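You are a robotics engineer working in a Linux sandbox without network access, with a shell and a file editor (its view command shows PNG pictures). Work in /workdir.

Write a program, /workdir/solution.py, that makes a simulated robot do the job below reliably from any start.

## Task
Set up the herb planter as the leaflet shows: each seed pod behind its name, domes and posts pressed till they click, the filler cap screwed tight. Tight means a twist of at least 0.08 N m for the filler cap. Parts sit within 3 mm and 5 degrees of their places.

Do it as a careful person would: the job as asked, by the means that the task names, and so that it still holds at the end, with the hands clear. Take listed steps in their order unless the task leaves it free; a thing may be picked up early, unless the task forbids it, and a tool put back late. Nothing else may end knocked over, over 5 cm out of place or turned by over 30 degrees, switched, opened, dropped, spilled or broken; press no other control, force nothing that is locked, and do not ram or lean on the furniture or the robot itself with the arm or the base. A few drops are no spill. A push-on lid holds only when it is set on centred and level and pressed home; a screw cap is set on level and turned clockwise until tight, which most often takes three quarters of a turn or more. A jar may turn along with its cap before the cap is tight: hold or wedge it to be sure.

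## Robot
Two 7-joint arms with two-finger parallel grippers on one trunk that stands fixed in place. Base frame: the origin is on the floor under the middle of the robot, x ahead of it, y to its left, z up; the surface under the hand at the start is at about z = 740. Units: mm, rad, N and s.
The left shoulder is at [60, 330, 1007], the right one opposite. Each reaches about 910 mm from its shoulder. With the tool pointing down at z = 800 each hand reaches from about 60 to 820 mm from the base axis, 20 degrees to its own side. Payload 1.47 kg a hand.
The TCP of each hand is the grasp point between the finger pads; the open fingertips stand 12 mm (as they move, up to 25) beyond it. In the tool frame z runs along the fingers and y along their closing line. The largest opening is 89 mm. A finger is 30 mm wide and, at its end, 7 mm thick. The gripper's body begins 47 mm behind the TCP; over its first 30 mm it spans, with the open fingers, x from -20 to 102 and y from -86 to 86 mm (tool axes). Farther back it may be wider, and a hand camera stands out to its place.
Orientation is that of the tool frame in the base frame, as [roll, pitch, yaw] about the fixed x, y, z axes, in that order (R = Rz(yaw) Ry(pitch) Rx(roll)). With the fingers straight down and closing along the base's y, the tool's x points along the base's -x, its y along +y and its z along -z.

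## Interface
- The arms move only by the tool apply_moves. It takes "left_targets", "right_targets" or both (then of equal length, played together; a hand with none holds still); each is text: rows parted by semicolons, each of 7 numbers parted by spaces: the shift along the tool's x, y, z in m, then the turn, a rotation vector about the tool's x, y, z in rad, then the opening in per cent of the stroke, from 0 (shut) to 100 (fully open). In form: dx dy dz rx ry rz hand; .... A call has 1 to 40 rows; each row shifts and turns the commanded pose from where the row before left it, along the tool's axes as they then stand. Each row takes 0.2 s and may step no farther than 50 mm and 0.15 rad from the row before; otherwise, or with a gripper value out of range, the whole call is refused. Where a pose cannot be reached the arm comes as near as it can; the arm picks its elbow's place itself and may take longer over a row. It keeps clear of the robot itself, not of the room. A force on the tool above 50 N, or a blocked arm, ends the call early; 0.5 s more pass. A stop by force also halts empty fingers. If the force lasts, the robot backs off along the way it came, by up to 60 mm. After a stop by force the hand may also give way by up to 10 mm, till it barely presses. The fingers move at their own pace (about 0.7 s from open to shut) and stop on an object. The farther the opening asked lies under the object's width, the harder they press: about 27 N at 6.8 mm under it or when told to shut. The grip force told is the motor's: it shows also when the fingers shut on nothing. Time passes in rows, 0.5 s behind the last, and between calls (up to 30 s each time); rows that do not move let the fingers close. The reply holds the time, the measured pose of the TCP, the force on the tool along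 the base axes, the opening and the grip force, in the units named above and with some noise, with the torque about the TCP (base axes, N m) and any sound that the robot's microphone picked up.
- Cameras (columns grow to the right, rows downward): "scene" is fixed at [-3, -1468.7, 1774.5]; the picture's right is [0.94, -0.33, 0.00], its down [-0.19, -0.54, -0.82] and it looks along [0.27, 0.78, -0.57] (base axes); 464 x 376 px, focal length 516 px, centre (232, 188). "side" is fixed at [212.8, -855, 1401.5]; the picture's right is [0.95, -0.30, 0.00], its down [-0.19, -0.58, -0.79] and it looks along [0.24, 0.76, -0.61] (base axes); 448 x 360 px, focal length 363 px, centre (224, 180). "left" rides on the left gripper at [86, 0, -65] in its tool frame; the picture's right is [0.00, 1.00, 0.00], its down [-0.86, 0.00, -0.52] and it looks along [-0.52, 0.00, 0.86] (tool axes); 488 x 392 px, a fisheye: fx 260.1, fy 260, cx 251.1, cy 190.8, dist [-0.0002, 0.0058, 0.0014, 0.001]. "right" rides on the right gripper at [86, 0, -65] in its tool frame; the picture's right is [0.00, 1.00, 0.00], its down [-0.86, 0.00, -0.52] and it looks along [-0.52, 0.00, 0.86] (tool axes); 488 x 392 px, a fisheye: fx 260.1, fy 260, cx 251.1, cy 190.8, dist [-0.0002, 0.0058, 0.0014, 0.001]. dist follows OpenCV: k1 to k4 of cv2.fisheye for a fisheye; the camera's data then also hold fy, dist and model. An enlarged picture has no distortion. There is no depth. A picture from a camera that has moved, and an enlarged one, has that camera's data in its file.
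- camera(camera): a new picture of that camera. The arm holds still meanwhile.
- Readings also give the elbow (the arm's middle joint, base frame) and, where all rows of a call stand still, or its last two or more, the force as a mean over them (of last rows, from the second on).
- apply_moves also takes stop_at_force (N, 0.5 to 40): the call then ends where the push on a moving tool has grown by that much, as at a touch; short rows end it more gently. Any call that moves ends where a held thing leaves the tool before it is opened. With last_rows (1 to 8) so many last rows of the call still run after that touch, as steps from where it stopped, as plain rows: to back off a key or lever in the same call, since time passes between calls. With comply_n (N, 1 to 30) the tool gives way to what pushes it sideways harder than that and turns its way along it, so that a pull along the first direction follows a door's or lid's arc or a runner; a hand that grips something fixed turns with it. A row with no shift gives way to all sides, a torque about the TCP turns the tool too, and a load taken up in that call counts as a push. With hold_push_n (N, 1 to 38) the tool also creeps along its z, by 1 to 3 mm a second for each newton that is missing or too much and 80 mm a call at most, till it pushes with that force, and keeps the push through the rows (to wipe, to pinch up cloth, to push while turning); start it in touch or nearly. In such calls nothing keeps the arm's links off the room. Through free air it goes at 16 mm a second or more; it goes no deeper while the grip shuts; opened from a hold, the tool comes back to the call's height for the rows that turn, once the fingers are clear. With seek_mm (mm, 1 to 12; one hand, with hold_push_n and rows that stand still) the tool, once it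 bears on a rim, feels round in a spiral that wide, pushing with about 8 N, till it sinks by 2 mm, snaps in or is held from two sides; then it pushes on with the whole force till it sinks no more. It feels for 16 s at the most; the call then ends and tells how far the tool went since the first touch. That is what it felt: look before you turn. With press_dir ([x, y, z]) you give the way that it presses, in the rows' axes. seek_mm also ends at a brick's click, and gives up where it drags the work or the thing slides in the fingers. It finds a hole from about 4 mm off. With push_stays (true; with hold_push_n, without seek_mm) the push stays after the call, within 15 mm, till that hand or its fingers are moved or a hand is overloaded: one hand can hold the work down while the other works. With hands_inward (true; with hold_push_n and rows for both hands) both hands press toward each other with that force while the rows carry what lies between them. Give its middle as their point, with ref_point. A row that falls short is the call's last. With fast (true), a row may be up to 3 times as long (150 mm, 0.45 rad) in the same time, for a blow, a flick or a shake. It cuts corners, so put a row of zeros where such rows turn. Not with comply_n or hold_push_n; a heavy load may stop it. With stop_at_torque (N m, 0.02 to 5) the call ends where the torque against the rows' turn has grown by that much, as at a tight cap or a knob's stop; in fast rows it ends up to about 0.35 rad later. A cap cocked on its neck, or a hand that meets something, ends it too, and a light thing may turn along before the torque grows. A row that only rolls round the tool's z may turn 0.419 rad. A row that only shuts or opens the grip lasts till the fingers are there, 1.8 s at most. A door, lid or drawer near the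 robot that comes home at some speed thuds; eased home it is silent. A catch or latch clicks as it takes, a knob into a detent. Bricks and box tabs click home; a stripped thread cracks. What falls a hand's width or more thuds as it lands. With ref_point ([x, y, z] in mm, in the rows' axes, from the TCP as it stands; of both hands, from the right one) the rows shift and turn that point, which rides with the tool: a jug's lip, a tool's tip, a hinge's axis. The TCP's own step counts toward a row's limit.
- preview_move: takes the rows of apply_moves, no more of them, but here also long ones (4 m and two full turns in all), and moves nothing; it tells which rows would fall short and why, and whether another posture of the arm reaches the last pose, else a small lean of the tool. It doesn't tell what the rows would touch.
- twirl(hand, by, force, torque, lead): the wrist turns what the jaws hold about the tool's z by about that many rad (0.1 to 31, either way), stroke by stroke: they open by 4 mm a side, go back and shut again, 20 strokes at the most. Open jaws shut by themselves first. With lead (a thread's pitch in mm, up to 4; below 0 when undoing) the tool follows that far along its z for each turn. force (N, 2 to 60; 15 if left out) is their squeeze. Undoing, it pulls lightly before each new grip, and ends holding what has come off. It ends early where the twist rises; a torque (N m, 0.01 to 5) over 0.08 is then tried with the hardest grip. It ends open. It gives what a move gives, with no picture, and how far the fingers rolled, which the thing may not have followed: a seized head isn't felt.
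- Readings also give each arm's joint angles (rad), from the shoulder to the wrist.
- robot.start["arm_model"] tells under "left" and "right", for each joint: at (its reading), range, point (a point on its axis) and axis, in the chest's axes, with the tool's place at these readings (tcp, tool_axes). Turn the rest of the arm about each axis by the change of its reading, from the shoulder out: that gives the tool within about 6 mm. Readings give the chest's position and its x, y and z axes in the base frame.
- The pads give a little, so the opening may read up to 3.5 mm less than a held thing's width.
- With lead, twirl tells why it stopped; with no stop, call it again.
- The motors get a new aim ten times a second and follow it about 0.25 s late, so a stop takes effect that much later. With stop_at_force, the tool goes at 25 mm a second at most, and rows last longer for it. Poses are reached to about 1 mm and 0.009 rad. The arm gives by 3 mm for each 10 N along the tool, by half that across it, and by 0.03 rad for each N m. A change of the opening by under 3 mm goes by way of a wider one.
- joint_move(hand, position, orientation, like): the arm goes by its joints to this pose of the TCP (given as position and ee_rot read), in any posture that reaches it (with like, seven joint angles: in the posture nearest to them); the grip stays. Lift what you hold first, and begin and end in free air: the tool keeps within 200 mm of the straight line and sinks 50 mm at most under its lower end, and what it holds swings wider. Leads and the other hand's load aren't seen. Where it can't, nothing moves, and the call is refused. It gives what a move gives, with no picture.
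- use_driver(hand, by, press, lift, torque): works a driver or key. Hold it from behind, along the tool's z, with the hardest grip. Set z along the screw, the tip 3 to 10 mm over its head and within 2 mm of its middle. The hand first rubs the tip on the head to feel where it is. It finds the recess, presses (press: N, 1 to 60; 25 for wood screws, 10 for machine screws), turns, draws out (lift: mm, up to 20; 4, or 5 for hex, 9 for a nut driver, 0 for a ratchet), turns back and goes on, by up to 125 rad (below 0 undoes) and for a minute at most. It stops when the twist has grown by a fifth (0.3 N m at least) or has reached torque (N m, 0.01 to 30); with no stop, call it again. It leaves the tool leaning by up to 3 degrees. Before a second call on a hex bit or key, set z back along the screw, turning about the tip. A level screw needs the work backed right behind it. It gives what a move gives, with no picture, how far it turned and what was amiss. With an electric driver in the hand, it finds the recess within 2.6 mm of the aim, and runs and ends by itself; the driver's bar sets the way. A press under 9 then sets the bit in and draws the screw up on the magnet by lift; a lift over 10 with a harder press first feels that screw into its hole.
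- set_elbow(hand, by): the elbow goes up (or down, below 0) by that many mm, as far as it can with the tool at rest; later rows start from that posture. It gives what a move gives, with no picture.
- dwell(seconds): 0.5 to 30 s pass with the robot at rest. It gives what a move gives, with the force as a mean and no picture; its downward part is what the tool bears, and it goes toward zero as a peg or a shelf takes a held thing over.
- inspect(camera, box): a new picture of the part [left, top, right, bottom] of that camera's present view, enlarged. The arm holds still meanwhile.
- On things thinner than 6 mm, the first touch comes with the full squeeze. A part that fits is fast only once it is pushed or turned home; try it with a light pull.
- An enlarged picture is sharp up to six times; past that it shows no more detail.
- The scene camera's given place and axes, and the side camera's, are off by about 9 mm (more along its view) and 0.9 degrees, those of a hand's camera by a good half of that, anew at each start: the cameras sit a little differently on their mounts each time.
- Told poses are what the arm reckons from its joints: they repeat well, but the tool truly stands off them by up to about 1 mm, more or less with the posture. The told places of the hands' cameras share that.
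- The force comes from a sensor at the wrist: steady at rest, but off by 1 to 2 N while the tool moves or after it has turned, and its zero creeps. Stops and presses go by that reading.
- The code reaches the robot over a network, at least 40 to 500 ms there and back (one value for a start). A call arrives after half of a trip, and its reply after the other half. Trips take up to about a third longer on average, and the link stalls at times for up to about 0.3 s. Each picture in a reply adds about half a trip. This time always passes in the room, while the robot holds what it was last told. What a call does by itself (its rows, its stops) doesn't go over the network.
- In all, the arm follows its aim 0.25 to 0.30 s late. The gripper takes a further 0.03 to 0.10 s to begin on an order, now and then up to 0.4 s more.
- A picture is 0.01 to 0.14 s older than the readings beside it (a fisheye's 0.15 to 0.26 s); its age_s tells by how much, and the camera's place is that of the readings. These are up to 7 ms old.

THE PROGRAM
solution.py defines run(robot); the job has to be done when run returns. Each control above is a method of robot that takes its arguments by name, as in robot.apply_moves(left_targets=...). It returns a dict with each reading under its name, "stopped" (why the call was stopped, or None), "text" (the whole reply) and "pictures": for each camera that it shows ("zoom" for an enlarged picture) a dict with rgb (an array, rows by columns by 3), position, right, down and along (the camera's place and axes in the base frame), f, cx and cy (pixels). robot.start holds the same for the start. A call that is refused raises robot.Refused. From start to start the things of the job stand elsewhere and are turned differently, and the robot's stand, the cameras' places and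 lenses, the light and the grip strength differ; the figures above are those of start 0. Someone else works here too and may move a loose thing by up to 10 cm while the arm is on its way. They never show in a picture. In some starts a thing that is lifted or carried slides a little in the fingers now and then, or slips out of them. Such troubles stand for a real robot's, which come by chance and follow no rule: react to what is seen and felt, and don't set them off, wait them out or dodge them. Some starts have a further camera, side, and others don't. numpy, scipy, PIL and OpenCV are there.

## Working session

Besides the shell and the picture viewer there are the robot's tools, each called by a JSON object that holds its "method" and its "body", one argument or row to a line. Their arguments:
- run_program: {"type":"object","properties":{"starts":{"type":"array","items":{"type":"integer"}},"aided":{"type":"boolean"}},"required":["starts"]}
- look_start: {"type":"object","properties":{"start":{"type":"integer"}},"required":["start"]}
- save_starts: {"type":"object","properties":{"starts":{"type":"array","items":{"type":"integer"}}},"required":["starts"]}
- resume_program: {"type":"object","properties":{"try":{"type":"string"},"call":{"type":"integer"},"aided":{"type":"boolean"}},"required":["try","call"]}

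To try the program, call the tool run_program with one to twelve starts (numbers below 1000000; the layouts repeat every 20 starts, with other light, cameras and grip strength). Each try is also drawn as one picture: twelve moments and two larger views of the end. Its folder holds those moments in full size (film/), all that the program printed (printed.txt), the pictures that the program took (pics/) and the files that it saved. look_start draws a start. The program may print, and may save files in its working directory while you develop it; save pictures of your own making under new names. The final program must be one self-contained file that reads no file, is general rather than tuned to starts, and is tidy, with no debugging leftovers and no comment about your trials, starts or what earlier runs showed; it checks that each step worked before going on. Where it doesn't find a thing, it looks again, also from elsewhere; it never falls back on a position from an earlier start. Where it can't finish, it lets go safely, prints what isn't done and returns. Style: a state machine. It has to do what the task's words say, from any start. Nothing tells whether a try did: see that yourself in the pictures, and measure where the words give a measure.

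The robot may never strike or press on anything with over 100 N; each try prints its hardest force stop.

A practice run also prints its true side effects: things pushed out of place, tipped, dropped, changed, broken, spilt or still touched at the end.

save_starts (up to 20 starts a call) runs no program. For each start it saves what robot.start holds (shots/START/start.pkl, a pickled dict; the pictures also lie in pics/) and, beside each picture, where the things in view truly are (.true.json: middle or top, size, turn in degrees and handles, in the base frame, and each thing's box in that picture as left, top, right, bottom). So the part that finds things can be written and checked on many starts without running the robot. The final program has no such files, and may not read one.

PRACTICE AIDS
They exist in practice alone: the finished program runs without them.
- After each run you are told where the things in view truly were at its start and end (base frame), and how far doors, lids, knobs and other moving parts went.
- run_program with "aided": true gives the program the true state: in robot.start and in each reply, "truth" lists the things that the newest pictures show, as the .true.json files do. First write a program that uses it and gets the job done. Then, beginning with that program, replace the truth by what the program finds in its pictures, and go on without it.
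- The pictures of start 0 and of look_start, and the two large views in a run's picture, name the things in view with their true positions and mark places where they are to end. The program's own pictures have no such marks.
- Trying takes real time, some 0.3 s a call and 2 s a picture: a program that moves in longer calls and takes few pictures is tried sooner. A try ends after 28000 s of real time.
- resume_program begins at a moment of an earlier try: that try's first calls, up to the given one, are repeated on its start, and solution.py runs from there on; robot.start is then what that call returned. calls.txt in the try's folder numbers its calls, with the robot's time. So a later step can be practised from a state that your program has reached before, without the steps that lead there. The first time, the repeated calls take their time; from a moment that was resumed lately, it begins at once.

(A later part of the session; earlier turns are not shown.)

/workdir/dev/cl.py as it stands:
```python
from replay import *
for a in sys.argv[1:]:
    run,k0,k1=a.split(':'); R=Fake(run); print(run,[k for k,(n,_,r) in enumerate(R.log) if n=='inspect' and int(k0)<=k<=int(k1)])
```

```bash
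cd /workdir && cat dev/src/d_scene.py; sed -n 1,60p dev/src/a_shapes.py
```

```text
# ---------------------------------------------------------------- the table

STOCK = [("deck", DECK, 1), ("lamp bar", BAR, 1), ("leaflet", LEAFLET, 1), ("stand", STAND, 1), ("post", POST, 2),
         *((herb + " pod", PODS[herb], 1) for herb in HERBS), ("net pot", POT, 5), ("filler cap", CAP, 1), ("dome", DOME, 5)]


class Scene:
    """What stands where: the tank, the parts seated in it, and the loose things around it."""

    def __init__(self, tank, views):
        self.tank = Thing("tank", TANK, tank)
        self.table = tank[2, 3]
        self.edges = table_edges(views, self.table)
        self.seated, self.loose = [], []

    def things(self, without=None):
        return [thing for thing in (self.tank, *self.seated, *self.loose) if thing is not without]

    def named(self, name):
        return [thing for thing in self.loose if thing.name == name]

    def missing(self):
        """The things that are neither seated nor known to be on the table: name, shape and how many."""
        names = [thing.name for thing in self.things()]
        return [(name, shape, count - names.count(name)) for name, shape, count in STOCK if names.count(name) < count]

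    def blockers(self, thing=None, extra=()):
        """What may hide a thing."""
        return [*(other for other in self.things(thing) if other.shape is not DOME), *extra]

    def witnesses(self, views, thing):
        """The nearest few pictures that show a good part of a thing."""
        def share(view):
            points = thing.shape.edges(place(inverse(thing.pose), view.eye), 0.02)[0]
            return view.sees(place(thing.pose, points), self.blockers(thing)).mean() if len(points) else 0.0

        return sorted((view for view in views if share(view) > 0.4),
                      key=lambda view: np.linalg.norm(view.eye - thing.position))[:4]

    def holder(self, thing):
        """The stand, if the thing is a post in it."""
        stands = self.named("stand") if thing.shape is POST and tilt(thing.pose) < 0.05 else []
        return next((stand for stand in stands if np.linalg.norm(stand.position - thing.position) < 40), None)

    def move(self, thing, pose):
        """Puts a thing at a pose, along with what is joined to it."""
        assembly = [self.tank, *self.seated]
        joined = assembly if thing in assembly else [thing, *(post for post in self.loose if self.holder(post) is thing)]
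        motion = pose @ inverse(thing.pose)
        for other in joined:
            other.pose = motion @ other.pose

    def fit(self, views, thing, freedoms, extra=()):
        return fit_outline(views, thing.shape, thing.pose, freedoms, self.blockers(thing, extra))

    def follow(self, views, guide, extra=()):
        """Corrects the planter's place by the little that one of its parts is seen to be off."""
        shape = TANK_MOUTHS if guide is self.tank else guide.shape
        fit = fit_outline(views, shape, guide.pose, [Freedom(X, 5, 2.0), Freedom(Y, 5, 2.0)], self.blockers(guide, extra))
        if fit.quality < 0.45:
            raise Trouble(f"the {guide.name} is not where it was")
        self.move(guide, fit.pose)

    def locate_tank(self, views, extra=()):
        """Finds the tank again, wherever it stands."""
        tank, before, fits = self.tank, self.tank.pose, []
        for guess in (before, *itertools.islice(candidates(views, TANK, self.table, extra), 2)):
            self.move(tank, guess)
            fits.append(self.fit(views, tank, resting(TANK, guess, 14, 1.0), extra))
        best = max(fits, key=lambda fit: fit.support)
        found = best.quality > 0.55 and best.count > 100
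        moved = np.abs(place(best.pose, TANK.points) - place(before, TANK.points)).max() > 2
        self.move(tank, best.pose if moved and found else before)
        if not found:
            raise Trouble("the tank cannot be made out")

    def overlaps(self, thing):
        """Whether a standing thing would be inside another one."""
        low = thing.shape.low * 0.6 if thing.shape is not LEAFLET else np.array([0, -150, 0])
        points = place(thing.pose, np.linspace(low * Y, -low * Y, 9))
        for other in self.things(thing):
            local = place(inverse(other.pose), points)[:, :2]
            if ((local > other.shape.low[:2] - 3) & (local < other.shape.high[:2] + 3)).all(1).any():
                return True
        return False

    def search(self, views, name, shape, count, least=0.35):
        """Adds the `count` likeliest things of a shape that stand upright where they are kept."""
        if shape is POST:
            posts = (Thing(name, POST, stand.pose @ frame((0, y, 4))) for stand in self.named("stand") for y in STAND_YS)
            self.loose += [post for post in posts if self.fit(views, post, resting(POST, post.pose, 2)).quality > 0.35
                           and all(np.linalg.norm(post.position - other.position) > 8 for other in self.loose)][:count]
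            return
        rated = []
        guesses = (Thing(name, shape, pose) for pose in candidates(views, shape, self.table, self.blockers())
                   if overhang(self.edges, pose[None, :3, 3]) < 15)
        for thing in itertools.islice((thing for thing in guesses if not self.overlaps(thing)), count + 3):
            witnesses = self.witnesses(views, thing)
            for search in (45, 45) if shape is LEAFLET else (8,) if shape.round else (14,):
                fit = self.fit(witnesses, thing, resting(shape, thing.pose, search))
                thing.pose = fit.pose
            rated.append((fit.quality - 0.2 / max(len(witnesses), 1), thing))
        for rating, thing in sorted(rated, key=lambda entry: -entry[0]):
            if rating > least and count and not self.overlaps(thing):
                self.loose.append(thing)
                count -= 1

    def review(self, views):
        """Forgets the loose things that the pictures no longer show in their places."""
        def gone(thing):
            witnesses = self.witnesses(views, thing)
            freedoms = [Freedom(X, 0, 1.5), Freedom(Y, 0, 1.5)]
            return witnesses and self.fit(witnesses, thing, freedoms).quality < (0.2 if thing.shape is LEAFLET else 0.4)

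        self.loose = [thing for thing in self.loose if not gone(thing)]

    def sightings(self, views, shape):
        """Spots with a shape's colour that nothing known accounts for, the likeliest first."""
        grid = plan_grid(5.0, self.table + np.array([9, 28, 52, 78, 100]))
        seen = presence(views, grid, shape.pieces[0].colour, self.things(), self.edges)
        seen[seen > 0] *= self.gaps(grid[seen > 0]) < shape.radius + 5
        size = 1.3 if shape.round else 4.0
        score = gaussian_filter(seen, (size, size, 0)) - gaussian_filter(seen, (4 + 2 * size, 4 + 2 * size, 0))
        while score.max() > 0.05:
            spot = peak = grid[np.unravel_index(score.argmax(), score.shape)]
            peaks = np.maximum(score - 0.3 * score.max(), 0) * (np.abs(grid[..., 2] - spot[2]) < 1)
            for _ in range(4):
                weight = peaks * (np.linalg.norm(grid - spot, axis=-1) < shape.radius)
                spot = np.tensordot(weight, grid, 3) / weight.sum()
            yield spot
            for centre in (peak, spot):
                score[np.linalg.norm((grid - centre)[..., :2], axis=-1) < 12 + 0.7 * shape.radius] = 0

    def gaps(self, points, without=None):
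        """How far each point is from the table and the things on it; below zero inside them."""
        gaps = points[:, 2] - self.table
        for other in self.things(without):
            local = place(inverse(other.pose), points)
            for piece in other.shape.pieces:
                gaps = np.minimum(gaps, (local @ piece.planes[:, :3].T + piece.planes[:, 3]).max(1))
        return gaps

    def can_lie(self, thing):
        """Whether a thing rests on something without being sunk into it, as only an upright part may be."""
        gaps = self.gaps(surface_points([thing]))
        return (gaps.min() < 6 and thing.corners[:, 2].min() > self.table - 4
                and (tilt(thing.pose) < 0.5 or np.mean(gaps < -2.5) < 0.12)
                and all(np.linalg.norm(other.middle - thing.middle) > 12 for other in self.things() if other.shape is thing.shape))

    def identify(self, views, name, shape, spot, guesses=()):
        """The thing of a shape that close pictures show at a spot, however it lies; None if they show none."""
        blockers, fits = self.blockers(), []
        standing = [pose for height in ((0, 65) if shape.round else (0, 30, 65, 105)) if shape is not POST
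                    for pose in itertools.islice(candidates(views, shape, self.table + height, blockers), 12)
                    if np.hypot(*(pose[:2, 3] - spot[:2])) < max(30, 0.7 * shape.radius)]
        for pose in (*guesses, *standing[:8], *rough_poses(views, shape, spot, self.table, self.things(), self.edges)):
            for search in (7, 2) if shape.round else (30, 8, 2):
                fit = fit_outline(views, shape, pose, tumbling(shape, pose, search), blockers)
                pose = fit.pose
            if fit.quality > 0.5 and self.can_lie(Thing(name, shape, pose)) and (shape is not DOME or lid_is_up(views, pose)):
                fits.append(fit)
        if not fits:
            return None
        best = max(fits, key=lambda fit: fit.support)
        thing = Thing(name, shape, best.pose)
        if tilt(thing.pose) < 0.15:
            level = frame(thing.middle, Z * heading(thing.pose)) @ frame(-shape.middle)
            fit = fit_outline(views, shape, level, [*resting(shape, level, 3), Freedom(Z, 2)], blockers)
            if fit.quality > best.quality - 0.08:
                thing.pose = fit.pose
                thing.pose[2, 3] = self.table if fit.pose[2, 3] < self.table + 3 else fit.pose[2, 3]
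                return thing
        if shape.round:
            thing.pose = thing.pose @ frame(turn=Z * math.atan2(thing.pose[2, 1], thing.pose[2, 0]))
        return thing

    def free_spots(self, views, radius):
        """Points of the table that are bare for some way around."""
        grid = plan_grid(10.0, [self.table])
        bare = np.uint8(bareness(views, grid, ())[..., 0] > 0.6)
        return grid[10 * cv2.distanceTransform(bare, cv2.DIST_L2, 5) > radius][:, 0]

    def read_tags(self, views):
        """The herbs whose names stand on the tank's front, from left to right."""
        votes = np.zeros((len(SLOT_YS), len(HERBS)))
        for view in views:
            if place(inverse(self.tank.pose), view.eye)[0] < TANK.low[0] - 40:
                for slot, middle in enumerate(SLOT_YS):
                    spots = place(self.tank.pose, [(TANK.low[0], middle + y, TAG_HEIGHT + z)
                                                   for y in range(-20, 21, 2) for z in range(-10, 11, 2)])
                    tones = view.sample(view.tones, view.pixels(spots)[None])[0]
                    votes[slot] += [(likeness(tones, herb) * view.sees(spots)).mean() for herb in HERBS]
        slots, herbs = linear_sum_assignment(-votes)
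        if votes[slots, herbs].min() < 0.04:
            raise Trouble("the names on the tank cannot be made out")
        return [HERBS[herb] for herb in herbs]
"""Sets up the herb planter in the leaflet's order: filler cap, deck, net pots, seed pods, domes, posts, lamp bar.

The hand cameras are calibrated on the tank and on the fingers. Parts are found by their colour and measured by
fitting their outlines. A state machine takes each part through find, pick, carry, seat and check.
Units are mm, rad and N; poses are 4 x 4 matrices.
"""
import itertools
import math
from contextlib import suppress
from dataclasses import dataclass, field
from functools import cache, cached_property

import cv2
import numpy as np
from scipy.ndimage import gaussian_filter, map_coordinates
from scipy.optimize import least_squares, linear_sum_assignment
from scipy.spatial import ConvexHull
from scipy.spatial.transform import Rotation

X, Y, Z = np.eye(3)
HANDS = ("right", "left")


class Trouble(Exception):
    """A step did not go as it should."""


# ---------------------------------------------------------------- poses

def frame(position=(0, 0, 0), turn=(0, 0, 0)):
    pose = np.eye(4)
    pose[:3, :3] = Rotation.from_rotvec(turn).as_matrix()
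    pose[:3, 3] = position
    return pose


def inverse(pose):
    return np.linalg.inv(pose)


def place(pose, points):
    return np.asarray(points, float) @ pose[:3, :3].T + pose[:3, 3]


def shifted(pose, shift):
    return frame(shift) @ pose


def turned(pose, turn, pivot):
    return frame(pivot, turn) @ frame(-pivot) @ pose


def unit(vectors):
    return vectors / (np.linalg.norm(vectors, axis=-1, keepdims=True) + 1e-12)


def wrap(angle):
    return (angle + math.pi) % math.tau - math.pi
```

```bash
cd /workdir && cat dev/src/c_arm.py; cat dev/t15.py; cat dev/inject.py
```

```text
# ---------------------------------------------------------------- arms

UPPER_ARM, FOREARM, FOREARM_SKEW = 297.7, 351.2, 0.2225
WRIST_BACK, WRIST_ASIDE = 247.0, 76.0
LINK_RADII = (42, 48, 50)
BALL = unit(np.array([corner for corner in itertools.product((-1, 0, 1), repeat=3) if any(corner)]))
STROKE = 88.8
REST_JOINTS = [0.1, -0.5, -0.7, 2.1, -0.3, 1.5, -1.4]
SCATTER = np.diag([0.5, 0.5, 0.5, 0.003, 0.003, 0.003]) ** 2


def hand_pose(position, yaw, lean=0.0):
    """Fingers down. At yaw 0 the camera is on the robot's side; a lean tips the fingers toward the camera."""
    return frame(position, Z * yaw) @ frame(turn=Y * (math.pi + lean))


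def hand_yaw(pose):
    """The hand's turn about the vertical, however it leans."""
    return math.atan2(-pose[1, 0] - pose[0, 1], pose[1, 1] - pose[0, 0])


def withdrawn(pose, distance):
    """A hand's pose moved upward, as nearly as it can be without a shift along the closing line."""
    return shifted(pose, distance * unit(Z - pose[:3, 1] * pose[2, 1]))


def blend(first, second, share, swing=0.0):
    """A pose part of the way between two, turning by `swing` about the vertical on the way."""
    rest = turn_between(first, frame(turn=-Z * swing) @ second)
    pose = frame(turn=Z * swing * share) @ first @ frame(turn=rest * share)
    pose[:3, 3] = first[:3, 3] + share * (second[:3, 3] - first[:3, 3])
    return pose


def camera_pose(picture):
    axes = np.transpose([picture[name] for name in ("right", "down", "along")])
    return frame(picture["position"], Rotation.from_matrix(axes).as_rotvec())


class Arm:
    """One arm with its hand and camera. `load` is the part that it holds, posed in the tool frame."""

    def __init__(self, robot, side):
        self.robot, self.side = robot, side
        self.sign = 1 if side == "left" else -1
        self.reading = robot.start
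        self.shoulder = np.add(robot.start["chest position"], robot.start["arm_model"][side]["point"][0])
        self.home = hand_pose((330, self.sign * 580, 1080), self.sign * 2.2)
        self.opening = STROKE
        self.load = None
        self.heard = ""
        self.lens = robot.start["pictures"][side]
        self.mount = inverse(self.pose) @ camera_pose(self.lens)
        self.aim, self.doubt = self.pose, SCATTER
        self.table = 740.0
        self.table_colour = None

    @property
    def pose(self):
        turn = Rotation.from_euler("xyz", self.reading[self.side + "_ee_rot"]).as_rotvec()
        return frame(self.reading[self.side + "_position"], turn)

    @property
    def width(self):
        return self.reading[self.side + "_gripper_width"]

    @property
    def joints(self):
        return np.array(self.reading[self.side + "_joint angles"])

    @property
    def twisted(self):
        """Whether the elbow has drifted so far round that the shoulder's joints may run out."""
        return np.abs(self.joints[[0, 2]]).max() > 1.5

    @property
    def parked(self):
        return np.linalg.norm(self.pose[:3, 3] - self.home[:3, 3]) < 20

    @property
    def held(self):
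        """The load, posed in the base frame."""
        return Thing(self.load.name, self.load.shape, self.pose @ self.load.pose)

    def posture(self, pose):
        """With the elbow up: the wrist's distance from the shoulder, the hand's roll, and the joints near the hand."""
        axis = pose[:3, 2]
        knee = pose[:3, 3] - WRIST_BACK * axis
        back = self.shoulder - knee
        for _ in range(3):
            aside = unit(back - axis * (back @ axis))
            wrist = knee + WRIST_ASIDE * aside
            span = np.linalg.norm(self.shoulder - wrist)
            inward = (self.shoulder - wrist) / span
            rise = FOREARM_SKEW + math.acos(np.clip((span ** 2 + FOREARM ** 2 - UPPER_ARM ** 2) / (2 * span * FOREARM), -1, 1))
            back = inward * math.cos(rise) + unit(Z - inward * inward[2]) * math.sin(rise)
        roll = math.atan2(-(aside @ pose[:3, 1]), -(aside @ pose[:3, 0]))
        return span, roll, (pose[:3, 3] - 150 * axis, knee, wrist, wrist + 340 * back)

    def reaches(self, pose):
        span, roll, _ = self.posture(pose)
        return 150 < span < 632 and abs(roll) < 2.7

    def within_reach(self, pose):
        """The pose, drawn toward the shoulder as far as it must be."""
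        inward = unit((self.shoulder - pose[:3, 3]) * (1, 1, 0))
        for _ in range(60):
            if self.posture(pose)[0] < 632:
                break
            pose = shifted(pose, 5 * inward)
        return pose

    def things(self):
        """The hand, the forearm and the load as they stand."""
        joints = place(inverse(self.pose), self.posture(self.pose)[2])
        links = [Piece(np.vstack([first + radius * BALL, second + radius * BALL]), "white")
                 for first, second, radius in zip(joints, joints[1:], LINK_RADII)]
        body = Thing("arm", Shape(gripper_shape(round(self.width)).pieces + links), self.pose)
        return [body, self.held] if self.load else [body]

    def clearance(self, pose, width, points, load=None):
        """How far the hand, the forearm and a load stay from the points."""
        local = place(inverse(pose), points)
        near = local[(np.abs(local[:, :2]) < 150).all(1) & (local[:, 2] < 65)]
        room = box_distance(near, gripper_boxes(width))
        if load is not None:
            room = min(room, load.distance(local[np.linalg.norm(local - load.middle, axis=1) < load.shape.radius + 40]))
        joints = self.posture(pose)[2]
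        high = points[points[:, 2] > min(joint[2] for joint in joints) - 100]
        for first, second, radius in zip(joints, joints[1:], LINK_RADII):
            share = np.clip((high - first) @ (second - first) / ((second - first) ** 2).sum(), 0, 1)
            room = min(room, np.linalg.norm(high - first - share[:, None] * (second - first), axis=1)
                       .min(initial=np.inf) - radius)
        return min(room, 40.0)

    def swing(self, first, second):
        """The turn about the vertical from the present pose to another that keeps the last joint within its range."""
        def bearing(pose):
            return math.atan2(pose[1, 3] - self.shoulder[1], pose[0, 3] - self.shoulder[0])

        expected = self.posture(second)[1] - self.sign * self.joints[6] + bearing(second) - bearing(first)
        return expected + wrap(hand_yaw(second) - hand_yaw(first) - expected)

    def ask(self, control, **arguments):
        try:
            return getattr(self.robot, control)(**arguments)
        except self.robot.Refused as refusal:
            raise Trouble(f"{control} was refused: {refusal}") from None

    def call(self, control, **arguments):
        """Runs a control that moves the arm; returns why it was stopped, if it was."""
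        self.reading = reply = self.ask(control, **arguments)
        self.heard += "".join(line for line in reply["text"].splitlines() if line.startswith("heard"))
        return reply["stopped"]

    def track(self, aim=None):
        """Estimates the commanded pose, which rows count from and the measured one scatters about."""
        if aim is not None:
            miss = np.concatenate([self.pose[:3, 3] - aim[:3, 3], aim[:3, :3] @ turn_between(aim, self.pose)])
        if aim is None or miss @ np.linalg.solve(SCATTER, miss) > 100:
            self.aim, self.doubt = self.pose, SCATTER
            return
        lever = np.eye(6)
        lever[:3, 3:] = np.cross(aim[:3, 3] - self.aim[:3, 3], np.eye(3))
        doubt = lever @ self.doubt @ lever.T + 0.01 * SCATTER
        gain = doubt @ np.linalg.inv(doubt + SCATTER)
        change = gain @ miss
        self.aim = frame(aim[:3, 3] + change[:3], change[3:]) @ frame(-aim[:3, 3]) @ aim
        self.doubt = doubt - gain @ doubt

    def follow(self, poses, rest=0, **options):
        """Moves through poses, then stands still for `rest` rows; returns why it was stopped, if it was."""
        poses = [pose for first, second in zip([self.aim, *poses], poses) for pose in self.line(first, second, 49)]
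        poses += [poses[-1] if poses else self.aim] * rest
        grip = 100 * min(self.opening / STROKE, 1.0)
        for batch in (poses[first:first + 40] for first in range(0, len(poses), 40)):
            rows = [(*place(inverse(first), second[:3, 3]) / 1000, *turn_between(first, second), grip)
                    for first, second in zip([self.aim, *batch], batch)]
            text = "; ".join(" ".join(f"{value:.6f}" for value in row) for row in rows)
            stopped = self.call("apply_moves", **{self.side + "_targets": text}, **options)
            self.track(None if stopped else batch[-1])
            if stopped:
                return stopped
        return None

    @staticmethod
    def line(first, second, stride, swing=0.0):
        turn = abs(swing) + np.linalg.norm(turn_between(first, frame(turn=-Z * swing) @ second))
        count = max(1, math.ceil(np.linalg.norm(second[:3, 3] - first[:3, 3]) / stride), math.ceil(turn / 0.145))
        return [blend(first, second, (k + 1) / count, swing) for k in range(count)]

    def slide(self, goal, stride=25.0, **options):
        """Moves straight to a nearby pose."""
        return self.follow(self.line(self.aim, goal, stride), **options)

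    def settle(self, goal, stride=25.0):
        """Moves to a nearby pose and corrects what the arm falls short of it."""
        for _ in range(3):
            if self.slide(goal, stride, rest=1):
                raise Trouble("the hand met something")
            if np.linalg.norm(self.aim[:3, 3] - goal[:3, 3]) < 0.45:
                break

    def travel(self, goal, points):
        """Moves to a pose by the lowest arch that keeps clear of the points; returns whether it got there."""
        start, goal = self.aim, self.within_reach(goal)
        swing = self.swing(start, goal)
        width = max(self.width, self.opening)
        needed = min(25, *(self.clearance(pose, width, points, self.load) + 10 for pose in (start, goal)))
        for level in np.arange(min(start[2, 3], goal[2, 3]), 1160, 25):
            first, last = (shifted(pose, Z * max(level - pose[2, 3], 0)) for pose in (start, goal))
            across = [self.within_reach(pose) for pose in (first, *self.line(first, last, 20, swing))]
            if all(self.clearance(pose, width, points, self.load) > needed for pose in across):
                break
        across = [self.within_reach(pose) for pose in self.line(first, last, 42, swing)]
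        rise = self.line(start, self.within_reach(first), 35) if first[2, 3] > start[2, 3] else []
        fall = self.line(across[-1], goal, 35) if last[2, 3] > goal[2, 3] else []
        if stopped := self.follow(rise + across + fall, rest=2):
            raise Trouble(stopped)
        return np.linalg.norm(self.pose[:3, 3] - goal[:3, 3]) < 8 and np.linalg.norm(turn_between(self.pose, goal)) < 0.06

    def park(self, points):
        """Moves out to the side, and into a posture from which the elbow swings forward freely."""
        home = self.home
        if not self.parked and not self.travel(home, points):
            self.travel(shifted(self.aim, Z * max(home[2, 3] - self.aim[2, 3], 0)), points)
        if not self.parked or np.abs(self.joints - REST_JOINTS).max() > 0.35:
            with suppress(Trouble):
                self.call("joint_move", hand=self.side, position=home[:3, 3].tolist(), like=REST_JOINTS,
                          orientation=Rotation.from_matrix(home[:3, :3]).as_euler("xyz").tolist())
                self.track()
        if not self.parked:
            raise Trouble("the arm cannot get out of the way")

    def ease(self, goal, stride=4.0):
        """Moves to a nearby pose gently, and stops at a touch."""
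        if self.slide(goal, stride, rest=1, stop_at_force=5):
            raise Trouble("the hand met something")

    def grip(self, opening):
        self.opening = min(opening, STROKE)
        return self.follow([], rest=2)

    def holds(self, width):
        return self.opening == 0 and -4.5 < self.width - width < 1.5

    def view(self, points=None):
        """A picture from the hand's camera; with points, an enlarged one of them."""
        whole = View(self.lens, self.pose, self.mount, self.width)
        pixels = None if points is None else np.clip(whole.pixels(points), 0, whole.size)
        if pixels is None or np.ptp(pixels, axis=0).max() > 300:
            picture = self.ask("camera", camera=self.side)["pictures"][self.side]
        else:
            half = max(0.55 * np.ptp(pixels, axis=0).max() + 8, 42)
            centre = np.clip((pixels.min(0) + pixels.max(0)) / 2, half, whole.size - half)
            box = [int(value) for value in (*centre - half, *centre + half)]
            picture = self.ask("inspect", camera=self.side, box=box)["pictures"]["zoom"]
        view = View(picture, self.pose, self.mount, self.width)
        spots = np.stack(np.meshgrid(np.arange(290, 720, 10.0), np.arange(-550, 450, 10.0), [self.table]), -1)
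        spots = spots.reshape(-1, 3)
        spots = spots[view.sees(spots)]
        if len(spots) > 50:
            colours = view.sample(cv2.GaussianBlur(view.rgb, (0, 0), 1.5), view.pixels(spots)[None])[0] + 1
            if self.table_colour is None:
                green = colours[:, 1] / (colours[:, 0] + colours[:, 2] + 10)
                self.table_colour = np.median(colours[(green > np.median(green)) & (green < np.percentile(green, 90))], 0)
            tones = colours / self.table_colour @ TO_TONE
            bare = is_bare(tones)
            if bare.sum() > 100:
                view.balance(self.table_colour * np.median(tones[bare, 0]))
                return view
        view.balance(self.table_colour)
        return view

    def measure_load(self):
        """Corrects how the load lies in the hand, where it may have slid and turned between the fingers."""
        part = self.held
        view = self.view(part.corners)
        x, y, z = self.pose[:3, :3].T
        pads = place(self.pose, Z * (fingertip(self.width) - 9))
        fits = []
        for play in (1, 4):
            freedoms = [Freedom(x, 3 * play, 1.5 * play), Freedom(y, 0, 0.4), Freedom(z, 3 * play, play),
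                        Freedom(y, 0.06 * play, 0.015 * play ** 2, pads)]
            if not part.shape.round:
                freedoms.append(Freedom(z, 0, 0.02, pads))
            fits.append(fit_outline([view], part.shape, part.pose, freedoms))
        fit = fits[int(fits[1].quality > fits[0].quality + 0.08)]
        if fit.quality < 0.35:
            raise Trouble("it cannot be made out between the fingers")
        self.load.pose = inverse(self.pose) @ fit.pose

    def aimed(self, point, yaw, elevation, distance):
        """The tool pose from which the camera looks down on a point."""
        along = self.mount[:3, 2]
        pose = hand_pose(np.zeros(3), yaw, elevation - math.atan2(along[2], -along[0]))
        return shifted(pose, point - place(pose, self.mount[:3, 3] + distance * along))
# t15.py RUN k NAME: the scene at a choose, from a replay; cached
from replay import *
import io,contextlib,types,time
SHN={n:s for n,s,c in STOCK}; SHN.update({'spare '+n:s for n,s,c in STOCK})
def at(run,k):
    fn=rundir(run)+'/at%d.pkl'%k
    if not os.path.exists(fn):
        with contextlib.redirect_stdout(io.StringIO()): m,R,P,_,_=replay(run,k,patch=lambda *a:None)
        sc=P.scene
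        pickle.dump(dict(tank=sc.tank.pose,edges=sc.edges,seated=[(t.name,t.pose) for t in sc.seated],loose=[(t.name,t.pose) for t in sc.loose],start=R.start,jobs=[(j.name,j.spot,j.base and j.base.part and j.base.part.pose,j.base and j.base.name) for j in P.jobs]),open(fn,'wb'))
    h=pickle.load(open(fn,'rb'))
    sc=Scene.__new__(Scene); sc.tank=Thing('tank',TANK,h['tank']); sc.table=h['tank'][2,3]; sc.edges=h['edges']
    sc.seated=[Thing(n,SHN[n],p) for n,p in h['seated']]; sc.loose=[Thing(n,SHN[n],p) for n,p in h['loose']]
    arms=[Arm(types.SimpleNamespace(start=h['start']),s) for s in HANDS]; kinds={j.name:j.kind for j in list_jobs(HERBS)}
    jobs=[Job(n,kinds[n],spot,bn and Job(bn,kinds[bn],(0,0),None,None if bp is None else Thing(bn,SHN[bn],bp))) for n,spot,bp,bn in h['jobs']]
    return sc,Planner(sc,arms),jobs
def tell(P):
    kinds={}
    for p in P:
        key=(p.arm.side[0],p.part.name,tuple(p.part.middle.round().astype(int).tolist()),'drag' if p.drag is not None else 'aside' if p.aside else 'over' if p.next_grip is not None else 'direct')
        if key not in kinds or p.merit>kinds[key].merit: kinds[key]=p
    for k,p in kinds.items(): print('   ',*k,round(p.merit),'' if p.drag is None else p.drag.round())
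def plan_view(sc,c,r=260):
    im=np.full((2*r*1,2*r*1,3),255,np.uint8)
    px=lambda p:np.int32(np.stack([r-(p[...,1]-c[1]),r-(p[...,0]-c[0])],-1))
    for t in sc.things():
        for piece in t.shape.pieces: cv2.polylines(im,[cv2.convexHull(px(place(t.pose,piece.points)))],True,(0,0,0) if t not in sc.loose else (200,0,0),1)
    g=np.stack(np.meshgrid(np.arange(-r,r,3.)+c[0],np.arange(-r,r,3.)+c[1]),-1).reshape(-1,2)
    for p in px(g[overhang(sc.edges,g)>0]): cv2.circle(im,tuple(p.tolist()),0,(0,0,255))
    return im
if __name__=='__main__':
    ims=[]
    for a in sys.argv[1:]:
        run,k,name=a.split(':'); sc,pl,jobs=at(run,int(k)); job=[j for j in jobs if j.name==name][0]; part=sc.named(name)[-1]
        print(run,k,name,part.middle.round(),'tilt %.2f'%tilt(part.pose)); t=time.time(); tell(pl.takings(job,part)+pl.clearings(jobs+[j for j in list_jobs(HERBS) if j.name=='lamp bar'],job,part)); ims.append(plan_view(sc,part.middle))
    save(ims,min(3,len(ims)))


# ---- test only: fewer parts, and each is let go once on its way
import numpy as _np
_state = {}
STOCK[:] = [e for n, s, c in STOCK for e in ([(n, s, 2), ('spare ' + n, s, 3)] if c == 5 else [(n, s, c)])]
_list_jobs = list_jobs
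def list_jobs(herbs):
    jobs = _list_jobs(herbs); r = _state['rng']
    slots = sorted(r.choice(5, 2, replace=False))
    cap, deck, pots, pods, domes, rest = jobs[0], jobs[1], jobs[2:7], jobs[7:12], jobs[12:17], jobs[17:]
    small = [g[i] for g in (pots, pods, domes) for i in slots]
    _state['todo'] = list(DROPS[_state['seed'] % len(DROPS)])
    t = [x.split()[-1] for x in _state['todo']]
    return ([cap] if 'cap' in t else []) + ([deck] if {'deck', 'pot', 'pod', 'dome'} & set(t) else []) + \
        [j for j in small if {'pot': {'pot', 'pod', 'dome'}, 'pod': {'pod'}, 'dome': {'dome'}}[j.name.split()[-1]] & set(t)] + (rest if {'post', 'bar'} & set(t) else [])
_call = Arm.call
def _dropping(self, control, **a):
    key = self.side + '_targets'
    if control == 'apply_moves' and self.load and self.opening == 0 and 'stop_at_force' not in a and _state.get('left'):
        kind = self.load.name.split()[-1]
        rows = a[key].split('; ')
        if _state['left'] <= len(rows):
            n = _state['left']; _state['left'] = None; _state['todo'].remove(kind); _state['dropped'].append(self.load.name)
            wide = 100 * min((self.width + 6) / STROKE, 1)
            if kind in ('pot', 'pod', 'dome', 'cap') and _state['rng'].random() < TIP:
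                rows = rows[:n] + ['0 0 0 0 0.14 0 0'] * 8 + ['0 0 0 0 0 0 %.1f' % wide] * 2
            elif kind in ('deck', 'bar') and _state['rng'].random() < TIP:
                rows = rows[:n] + ['0 0 -0.03 0 0 0 0'] * 2 + ['0 0 0 0.14 0 0 0'] * 8 + ['0 0 0 0 0 0 %.1f' % min(wide + 25, 100)] * 2 + ['0 0 -0.03 0 0 0 %.1f' % min(wide + 25, 100)] * 2
            else:
                rows = [row if k < n - 1 else row.rsplit(' ', 1)[0] + ' %.1f' % wide for k, row in enumerate(rows[:n + 1])]
            _call(self, control, **{key: '; '.join(rows)})
            _call(self, control, **{key: '0 0 0 0 0 0 0'})
            return 'let go at %s' % self.pose[:3, 3].round()
        _state['left'] -= len(rows)
    return _call(self, control, **a)
Arm.call = _dropping
_pick = Planter.pick
def pick(self):
    p = self.plan; kind = p.job.name.split()[-1]
    fresh = any(_np.linalg.norm(p.part.middle - m) < 4 for m in _state['fresh'])
    _state['left'] = int(_state['rng'].integers(5, 17)) if kind in _state['todo'] and fresh and p.next_grip is None and not p.aside else None
    return _pick(self)
Planter.pick = pick
_tick = Planter.tick_off
def _tick_off(self, job, part):
    _state['left'] = None
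    if job.name in _state['dropped']: print('seated', job.name)
    _tick(self, job, part)
Planter.tick_off = _tick_off
_give_up = Planter.give_up
def _skip(self):
    gone = [self.plan.job if self.plan else self.due()[0]]
    keep, self.jobs = self.jobs, gone
    _give_up(self)
    self.jobs = keep
    if not self.scene or any(arm.load for arm in self.arms): return None
    for job in self.jobs:
        if job.base in gone or (job.name == 'lamp bar' and gone[0].name == 'post'): gone.append(job)
    self.jobs = [job for job in self.jobs if job not in gone]; self.setbacks = 0; self.plan = None
    name = gone[0].name
    STOCK[:] = [(n, s, c - (n == name)) for n, s, c in STOCK]
    return self.choose
Planter.give_up = _skip
_choose = Planter.choose
def choose(self):
    _state.setdefault('fresh', [t.middle for t in self.scene.loose])
    for job in self.due() if self.jobs else ():
        key = 'shove ' + job.name.split()[-1]
        if key in _state['todo']:
            _state['todo'].remove(key); part = self.scene.named(job.name)[0]; tank = self.scene.tank
            gap = _np.abs(place(inverse(tank.pose), part.corners)[:, 0]).min() - 55
            global DRAG
            keep, DRAG = DRAG, -(gap - 3)
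            plans = [p for arm in self.arms for p in self.planner.drags(job, part, arm) if p.merit > -_np.inf]; DRAG = keep
            if plans:
                self.plan = max(plans, key=lambda p: p.merit); print('shove', job.name, part.middle.round(), self.plan.drag.round())
                return self.find
    s = _choose(self)
    p = self.plan
    if p and (self.setbacks or p.aside or p.next_grip is not None or p.drag is not None):
        print(p.job.name, p.arm.side[0], p.part.middle.round().astype(int), '%.1f' % tilt(p.part.pose), '%.0f' % p.merit, 'aside' * p.aside + 'over' * (p.next_grip is not None) + 'drag' * (p.drag is not None))
    return s
Planter.choose = choose
_init = Planter.__init__
def _init2(self, robot):
    _state['seed'] = int(robot.start['pictures']['left']['rgb'].sum()); _state['rng'] = _np.random.default_rng(_state['seed']); _state['todo'] = []; _state['dropped'] = []
    _init(self, robot)
Planter.__init__ = _init2
PATIENCE = 7
TIP = 0.6
```

```bash
cd /workdir/dev && export OMP_NUM_THREADS=1 && sed -n 60,200p src/a_shapes.py; cat ed1.py; time python t15.py 025_start66:55:deck 025_start67:116:post "025_start69:246:sage pod" "025_start64:71:filler cap" "025_start64:110:filler cap"; grep -n "def save" -A12 cl.py replay.py lib*.py 2>/dev/null | head -30
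```

```text
def heading(pose):
    return math.atan2(pose[1, 0], pose[0, 0])


def tilt(pose):
    return math.acos(np.clip(pose[2, 2], -1, 1))


def turn_between(first, second):
    """The rotation vector, in the first pose's axes, that leads to the second."""
    return Rotation.from_matrix(first[:3, :3].T @ second[:3, :3]).as_rotvec()


# ---------------------------------------------------------------- shapes

# A colour is its red, green and blue relative to the table's, then the least and most light that falls on it.
COLOURS = {
    "white": (2.16, 1.93, 2.14, 0.72, 1.2),
    "paper": (1.80, 1.60, 1.78, 0.55, 1.3),
    "slate": (0.87, 0.82, 0.95, 0.55, 1.25),
    "black": (0.37, 0.34, 0.39, 0.1, 1.45),
    "peat": (0.42, 0.33, 0.35, 0.2, 1.4),
    "finger": (0.42, 0.38, 0.42, 0.1, 1.3),
    "wood": (1.58, 1.20, 1.02, 0.5, 1.25),
    "metal": (1.10, 1.00, 1.10, 0.6, 2.4),
    "clear": (1.65, 1.66, 1.90, 0.9, 1.1),
    "teal": (0.66, 1.25, 1.48, 0.5, 1.25),
    "basil": (0.90, 1.37, 0.90, 0.55, 1.25),
    "sage": (1.15, 0.74, 1.49, 0.55, 1.25),
    "thyme": (1.95, 1.50, 0.62, 0.55, 1.25),
    "mint": (0.70, 1.03, 1.80, 0.55, 1.25),
    "chives": (1.80, 0.64, 0.68, 0.55, 1.25),
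}
HERBS = ("basil", "sage", "thyme", "mint", "chives")


class Piece:
    """A convex solid of one colour."""

    def __init__(self, points, colour):
        hull = ConvexHull(points)
        self.colour = colour
        self.points = hull.points[hull.vertices]
        self.middle = self.points.mean(0)
        self.radius = np.linalg.norm(self.points - self.middle, axis=1).max()
        self.planes = np.unique(hull.equations.round(6), axis=0)
        face, corner = np.nonzero(hull.neighbors > np.arange(len(hull.neighbors))[:, None])
        self.sides = hull.equations[np.stack([face, hull.neighbors[face, corner]])]
        self.ends = hull.points[[hull.simplices[face, (corner + k) % 3] for k in (1, 2)]]

    def outline(self, eye, grain):
        """Points of the silhouette, about an angle `grain` apart, with their tangents and outward directions."""
        facing = self.sides[..., :3] @ eye + self.sides[..., 3] > 0
        first, second = self.ends[:, facing[0] != facing[1]]
        span = np.linalg.norm(unit(first - eye) - unit(second - eye), axis=1)
        marks = np.concatenate([[0], np.cumsum(span)])
        along = np.arange(grain / 2, marks[-1], grain)
        edge = np.searchsorted(marks, along) - 1
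        share = ((along - marks[edge]) / span[edge])[:, None]
        points = first[edge] + share * (second - first)[edge]
        tangents = unit(second - first)[edge]
        outward = unit(np.cross(tangents, points - eye))
        return points, tangents, outward * np.sign(((points - self.middle) * outward).sum(1))[:, None]

    def entry(self, eye, points):
        """Where the ray to each point enters the solid, as a share of the way to it; infinite where it misses."""
        rays = points - eye
        result = np.full(len(points), np.inf)
        toward = self.middle - eye
        near = toward @ toward - (rays @ toward) ** 2 / (rays * rays).sum(1) < self.radius ** 2
        if not near.any():
            return result
        slope = rays[near] @ self.planes[:, :3].T + 1e-12
        share = -(self.planes[:, :3] @ eye + self.planes[:, 3]) / slope
        enter = np.where(slope < 0, share, -np.inf).max(1)
        leave = np.where(slope > 0, share, np.inf).min(1)
        result[near] = np.where((enter < leave) & (leave > 0), enter, np.inf)
        return result


def block(xs, ys, zs, colour, bevel=0.0):
    corners = np.array(list(itertools.product(xs, ys, zs)), float)
    inward = -bevel * np.sign(corners - corners.mean(0))
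    return Piece(np.vstack([corners + inward * (1 - axis) for axis in np.eye(3)]), colour)


def ring(radius, middle, count=40):
    angles = np.arange(count) * math.tau / count
    return np.stack([np.cos(angles), np.sin(angles), 0 * angles], 1) * radius + middle


def lathe(profile, colour, at=(0, 0)):
    """A round solid from (height, radius) pairs."""
    return Piece(np.vstack([ring(radius, (*at, height)) for height, radius in profile]), colour)


@dataclass(eq=False)
class Shape:
    """Solids, and holes (radius, middle) in their level faces. The origin is the middle of the underside."""
    pieces: list
    holes: list = field(default_factory=list)
    outlined: bool = True

    def __post_init__(self):
        self.points = np.vstack([piece.points for piece in self.pieces])
        self.low, self.high = self.points.min(0), self.points.max(0)
        self.height = self.high[2]
        self.middle, self.radius = (self.low + self.high) / 2, np.linalg.norm(self.high - self.low) / 2
        self.round = abs(self.high[0] - self.high[1]) < 1

    @cached_property
    def surface(self):
        """Points spread over the surface, to measure distances from."""
        spacing = 4.0 if (self.high - self.low).max() < 100 else 7.0
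        found = []
        for piece in self.pieces:
            for a, b, c in piece.points[ConvexHull(piece.points).simplices]:
                shares = np.linspace(0, 1, 2 + int(max(np.linalg.norm([b - a, c - a, c - b], axis=1)) / spacing))
                u, v = (share.reshape(-1, 1) for share in np.meshgrid(shares, shares))
                found.append((a + u * (b - a) + v * (c - a))[(u + v <= 1).ravel()])
        points = np.vstack(found)
        points = points[np.argsort(-points[:, 2], kind="stable")]
        return points[np.unique(np.floor(points / spacing), axis=0, return_index=True)[1]]

    @cached_property
    def shadows(self):
        """The holes, as dark discs."""
        return Shape([lathe([(z - 1, radius + 2), (z, radius + 2)], "black", (x, y)) for radius, (x, y, z) in self.holes])

    def edges(self, eye, grain):
        """The edges seen from `eye`: points, tangents, outward directions and the colours just inside."""
        found = []
        for piece in self.pieces if self.outlined else ():
            points, tangents, outward = piece.outline(eye, grain)
            seen = np.ones(len(points), bool)
            for other in self.pieces:
                if other is not piece:
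                    limit = np.inf if other.colour == piece.colour else 1
                    seen &= other.entry(eye, points + 0.6 * outward) >= limit
            found.append((points[seen], tangents[seen], outward[seen], [piece.colour] * seen.sum()))
def sub(f,a,b,n=1):
    s=open('src/'+f).read(); assert s.count(a)>=1,(f,a); assert n!=1 or s.count(a)==1,(f,a,s.count(a)); open('src/'+f,'w').write(s.replace(a,b))
025_start66 55 deck [325. -47. 748.] tilt 0.00
025_start67 116 post [726. 140. 750.] tilt 1.57
025_start69 246 sage pod [ 503. -126.  753.] tilt 1.50
025_start64 71 filler cap [ 561. -326.  749.] tilt 3.14
    r filler cap (561, -326, 749) aside -70 
025_start64 110 filler cap [ 480. -530.  749.] tilt 3.13
    r filler cap (480, -530, 749) aside -38 
real	0m8.500s
user	0m8.375s
sys	0m0.088s
```

```bash
cd /workdir/dev && sed -n 200,315p src/a_shapes.py; grep -n "def save" -A10 *.py | head -14; ls -t *.png /tmp/*.png 2>/dev/null | head -3
```

```text
            found.append((points[seen], tangents[seen], outward[seen], [piece.colour] * seen.sum()))
        for radius, middle in self.holes:
            count = int(math.tau * radius / (grain * np.linalg.norm(eye - middle))) + 8
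            points = ring(radius, middle, count)
            outward = unit(middle - points)
            seen = ((outward * unit(eye - points)).sum(1) < 0.2) & ((eye[2] > middle[2]) == (middle[2] > 0))
            found.append((points[seen], np.cross(Z, outward)[seen], outward[seen],
                          [self.pieces[0].colour] * seen.sum()))
        return [np.concatenate([part[k] for part in found]) for k in range(4)]


# The tank's x runs from its name tags to its back, its y to the left.
TANK_TOP = 60.0
TROUGH_X = -20.66
NECK = (34.3, -115.0)
NECK_TOP = 70.9
POST_YS = (-172.0, 172.0)
SLOT_YS = (120.0, 60.0, 0.0, -60.0, -120.0)
TAG_HEIGHT = 40.0
STAND_YS = (-28.0, 28.0)
POST_SEAT, POST_SHOULDER = 32.0, 164.0

TANK = Shape([block((-55, 14), (-186, 186), (0, TANK_TOP), "white", 0.2),
              block((13, 55), (-186, 186), (0, TANK_TOP), "white", 0.9),
              lathe([(TANK_TOP - 1, 12.2), (NECK_TOP - 1, 12.2), (NECK_TOP, 11.2)], "white", NECK)],
             [(8.4, (TROUGH_X, y, TANK_TOP)) for y in POST_YS] + [(8.55, (*NECK, NECK_TOP))])
DECK = Shape([block((-29, 29), (-154, 154), (0, 16), "slate")], [(17.3, (0, y, 16)) for y in SLOT_YS])
BAR = Shape([block((-24, 24), (-186, 186), (13, 20), "wood", 1.0), block((-24, 24), (-186, 186), (0, 13), "metal")])
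STAND = Shape([block((-23.4, 23.4), (-51.6, 51.6), (0, 33.3), "wood", 0.3)])
TANK_MOUTHS = Shape(TANK.pieces, TANK.holes, outlined=False)
POST = Shape([lathe([(0, 6.5), (2, 8), (POST_SHOULDER, 8)], "metal"),
              lathe([(POST_SHOULDER, 5.6), (175.5, 5.6), (178, 4.0)], "metal")])
SEATED_POSTS = Shape([Piece(piece.points + (TROUGH_X, y, POST_SEAT), "metal") for y in POST_YS for piece in POST.pieces])
CAP = Shape([lathe([(0, 16.8), (15, 16.8)], "teal")], [(13.0, (0, 0, 0))])
POT = Shape([lathe([(0, 11.8), (4, 12.9), (42.4, 16.5)], "black"), lathe([(42.4, 23.3), (45.2, 23.3)], "black"),
             lathe([(45.2, 19.5), (52.3, 19.5), (54, 18)], "black")])
PODS = {herb: Shape([lathe([(47, 13.35), (62, 13.35), (63, 12.4)], herb),
                     lathe([(0, 8.6), (2, 9.7), (42, 13.2), (47, 13.2)], "peat")]) for herb in HERBS}
DOME = Shape([lathe([(0, 23.3), (26.3, 23.3), (29.2, 21), (31, 15)], "clear")])
LEAFLET = Shape([Piece([(x + dx, y, z) for x, z in ((0, 1), (146, 266)) for dx in (0, 2) for y in (-210, 210)], "paper")])


@dataclass(eq=False)
class Thing:
    name: str
    shape: Shape
    pose: np.ndarray

    @property
    def position(self):
        return self.pose[:3, 3]

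    @property
    def middle(self):
        return place(self.pose, self.shape.middle)

    @property
    def corners(self):
        return place(self.pose, self.shape.points)

    def distance(self, points):
        """How near the points come to the box round the thing."""
        return box_distance(place(inverse(self.pose), points), [np.transpose([self.shape.low, self.shape.high])])


def box_distance(points, boxes):
    """The least signed distance of any point from any box."""
    if not len(points):
        return np.inf
    first, second = np.float32(boxes).T[..., None]
    beyond = np.abs(np.ascontiguousarray(points.T, np.float32)[:, None] - (first + second) / 2) - np.abs(second - first) / 2
    return float((np.linalg.norm(np.maximum(beyond, 0), axis=0) + np.minimum(beyond.max(0), 0)).min())


def surface_points(things):
    return np.vstack([np.zeros((0, 3)), *(place(thing.pose, thing.shape.surface) for thing in things)])


def fingertip(width):
    """How far the fingertips stand beyond the TCP: they swing on links."""
    return math.sqrt(55 ** 2 - (width / 2 - 8.5) ** 2) - 29.75


def gripper_boxes(width):
    """The hand as boxes (x, y and z ranges) in the tool frame."""
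    half, tip = width / 2, fingertip(width)
    knuckle = 52 + 0.77 * half
    boxes = [((-26, 26), (-52, 52), (-85, -47)), ((-57, 40), (-52, 52), (-150, -83)),
             ((72, 108), (-16, 16), (-95, -54)), ((35, 80), (-8, 8), (-128, -88))]
    for side in (-1, 1):
        boxes += [((-16, 16), (side * half, side * (half + 7.5)), (tip - 16, tip)),
                  ((-16, 16), (side * half, side * (half + 12.5)), (tip - 42, tip - 16)),
                  ((-19, 19), (side * (half - 3), side * (half + 24)), (tip - 58, tip - 38)),
                  ((-10, 10), (side * 45, side * knuckle), (-90, tip - 58))]
    return boxes


@cache
def gripper_shape(width):
    return Shape([block(*box, "finger") for box in gripper_boxes(width)])


def finger_edges(width):
    """Points on the fingers' straight edges as the hand's camera sees them, in the form of Shape.edges."""
    half, tip = width / 2, fingertip(width)
    found = []
    for side in (-1, 1):
        for first, second, outward in (((-14.3, half, tip - 7), (-14.3, half, tip - 34), -X),
                                       ((-10, half, tip - 1.4), (10, half, tip - 1.4), Z),
                                       ((16, half + 7, tip - 4), (16, half + 7, tip - 13), Y),
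                                       ((16, half + 8.1, tip - 19), (16, half + 8.1, tip - 34), Y)):
            points = np.linspace(first, second, 14) * (1, side, 1)
            found.append((points, np.tile(unit(points[-1] - points[0]), (14, 1)),
                          np.tile(outward * (1, side, 1), (14, 1)), ["finger"] * 14))
    return [np.concatenate([part[k] for part in found]) for k in range(4)]

tools.py:25:def save(ims,cols,f='/workdir/dev/v.png'):
tools.py-26-    H=max(i.shape[0] for i in ims);W=max(i.shape[1] for i in ims)
tools.py-27-    ims=[np.pad(i,((0,H-i.shape[0]),(0,W-i.shape[1]),(0,0))) for i in ims]; ims+=[ims[0]*0]*(-len(ims)%cols)
tools.py-28-    cv2.imwrite(f,np.vstack([np.hstack(ims[r:r+cols]) for r in range(0,len(ims),cols)])[...,::-1])
v.png
v2.png
sheet_scene1.png
```

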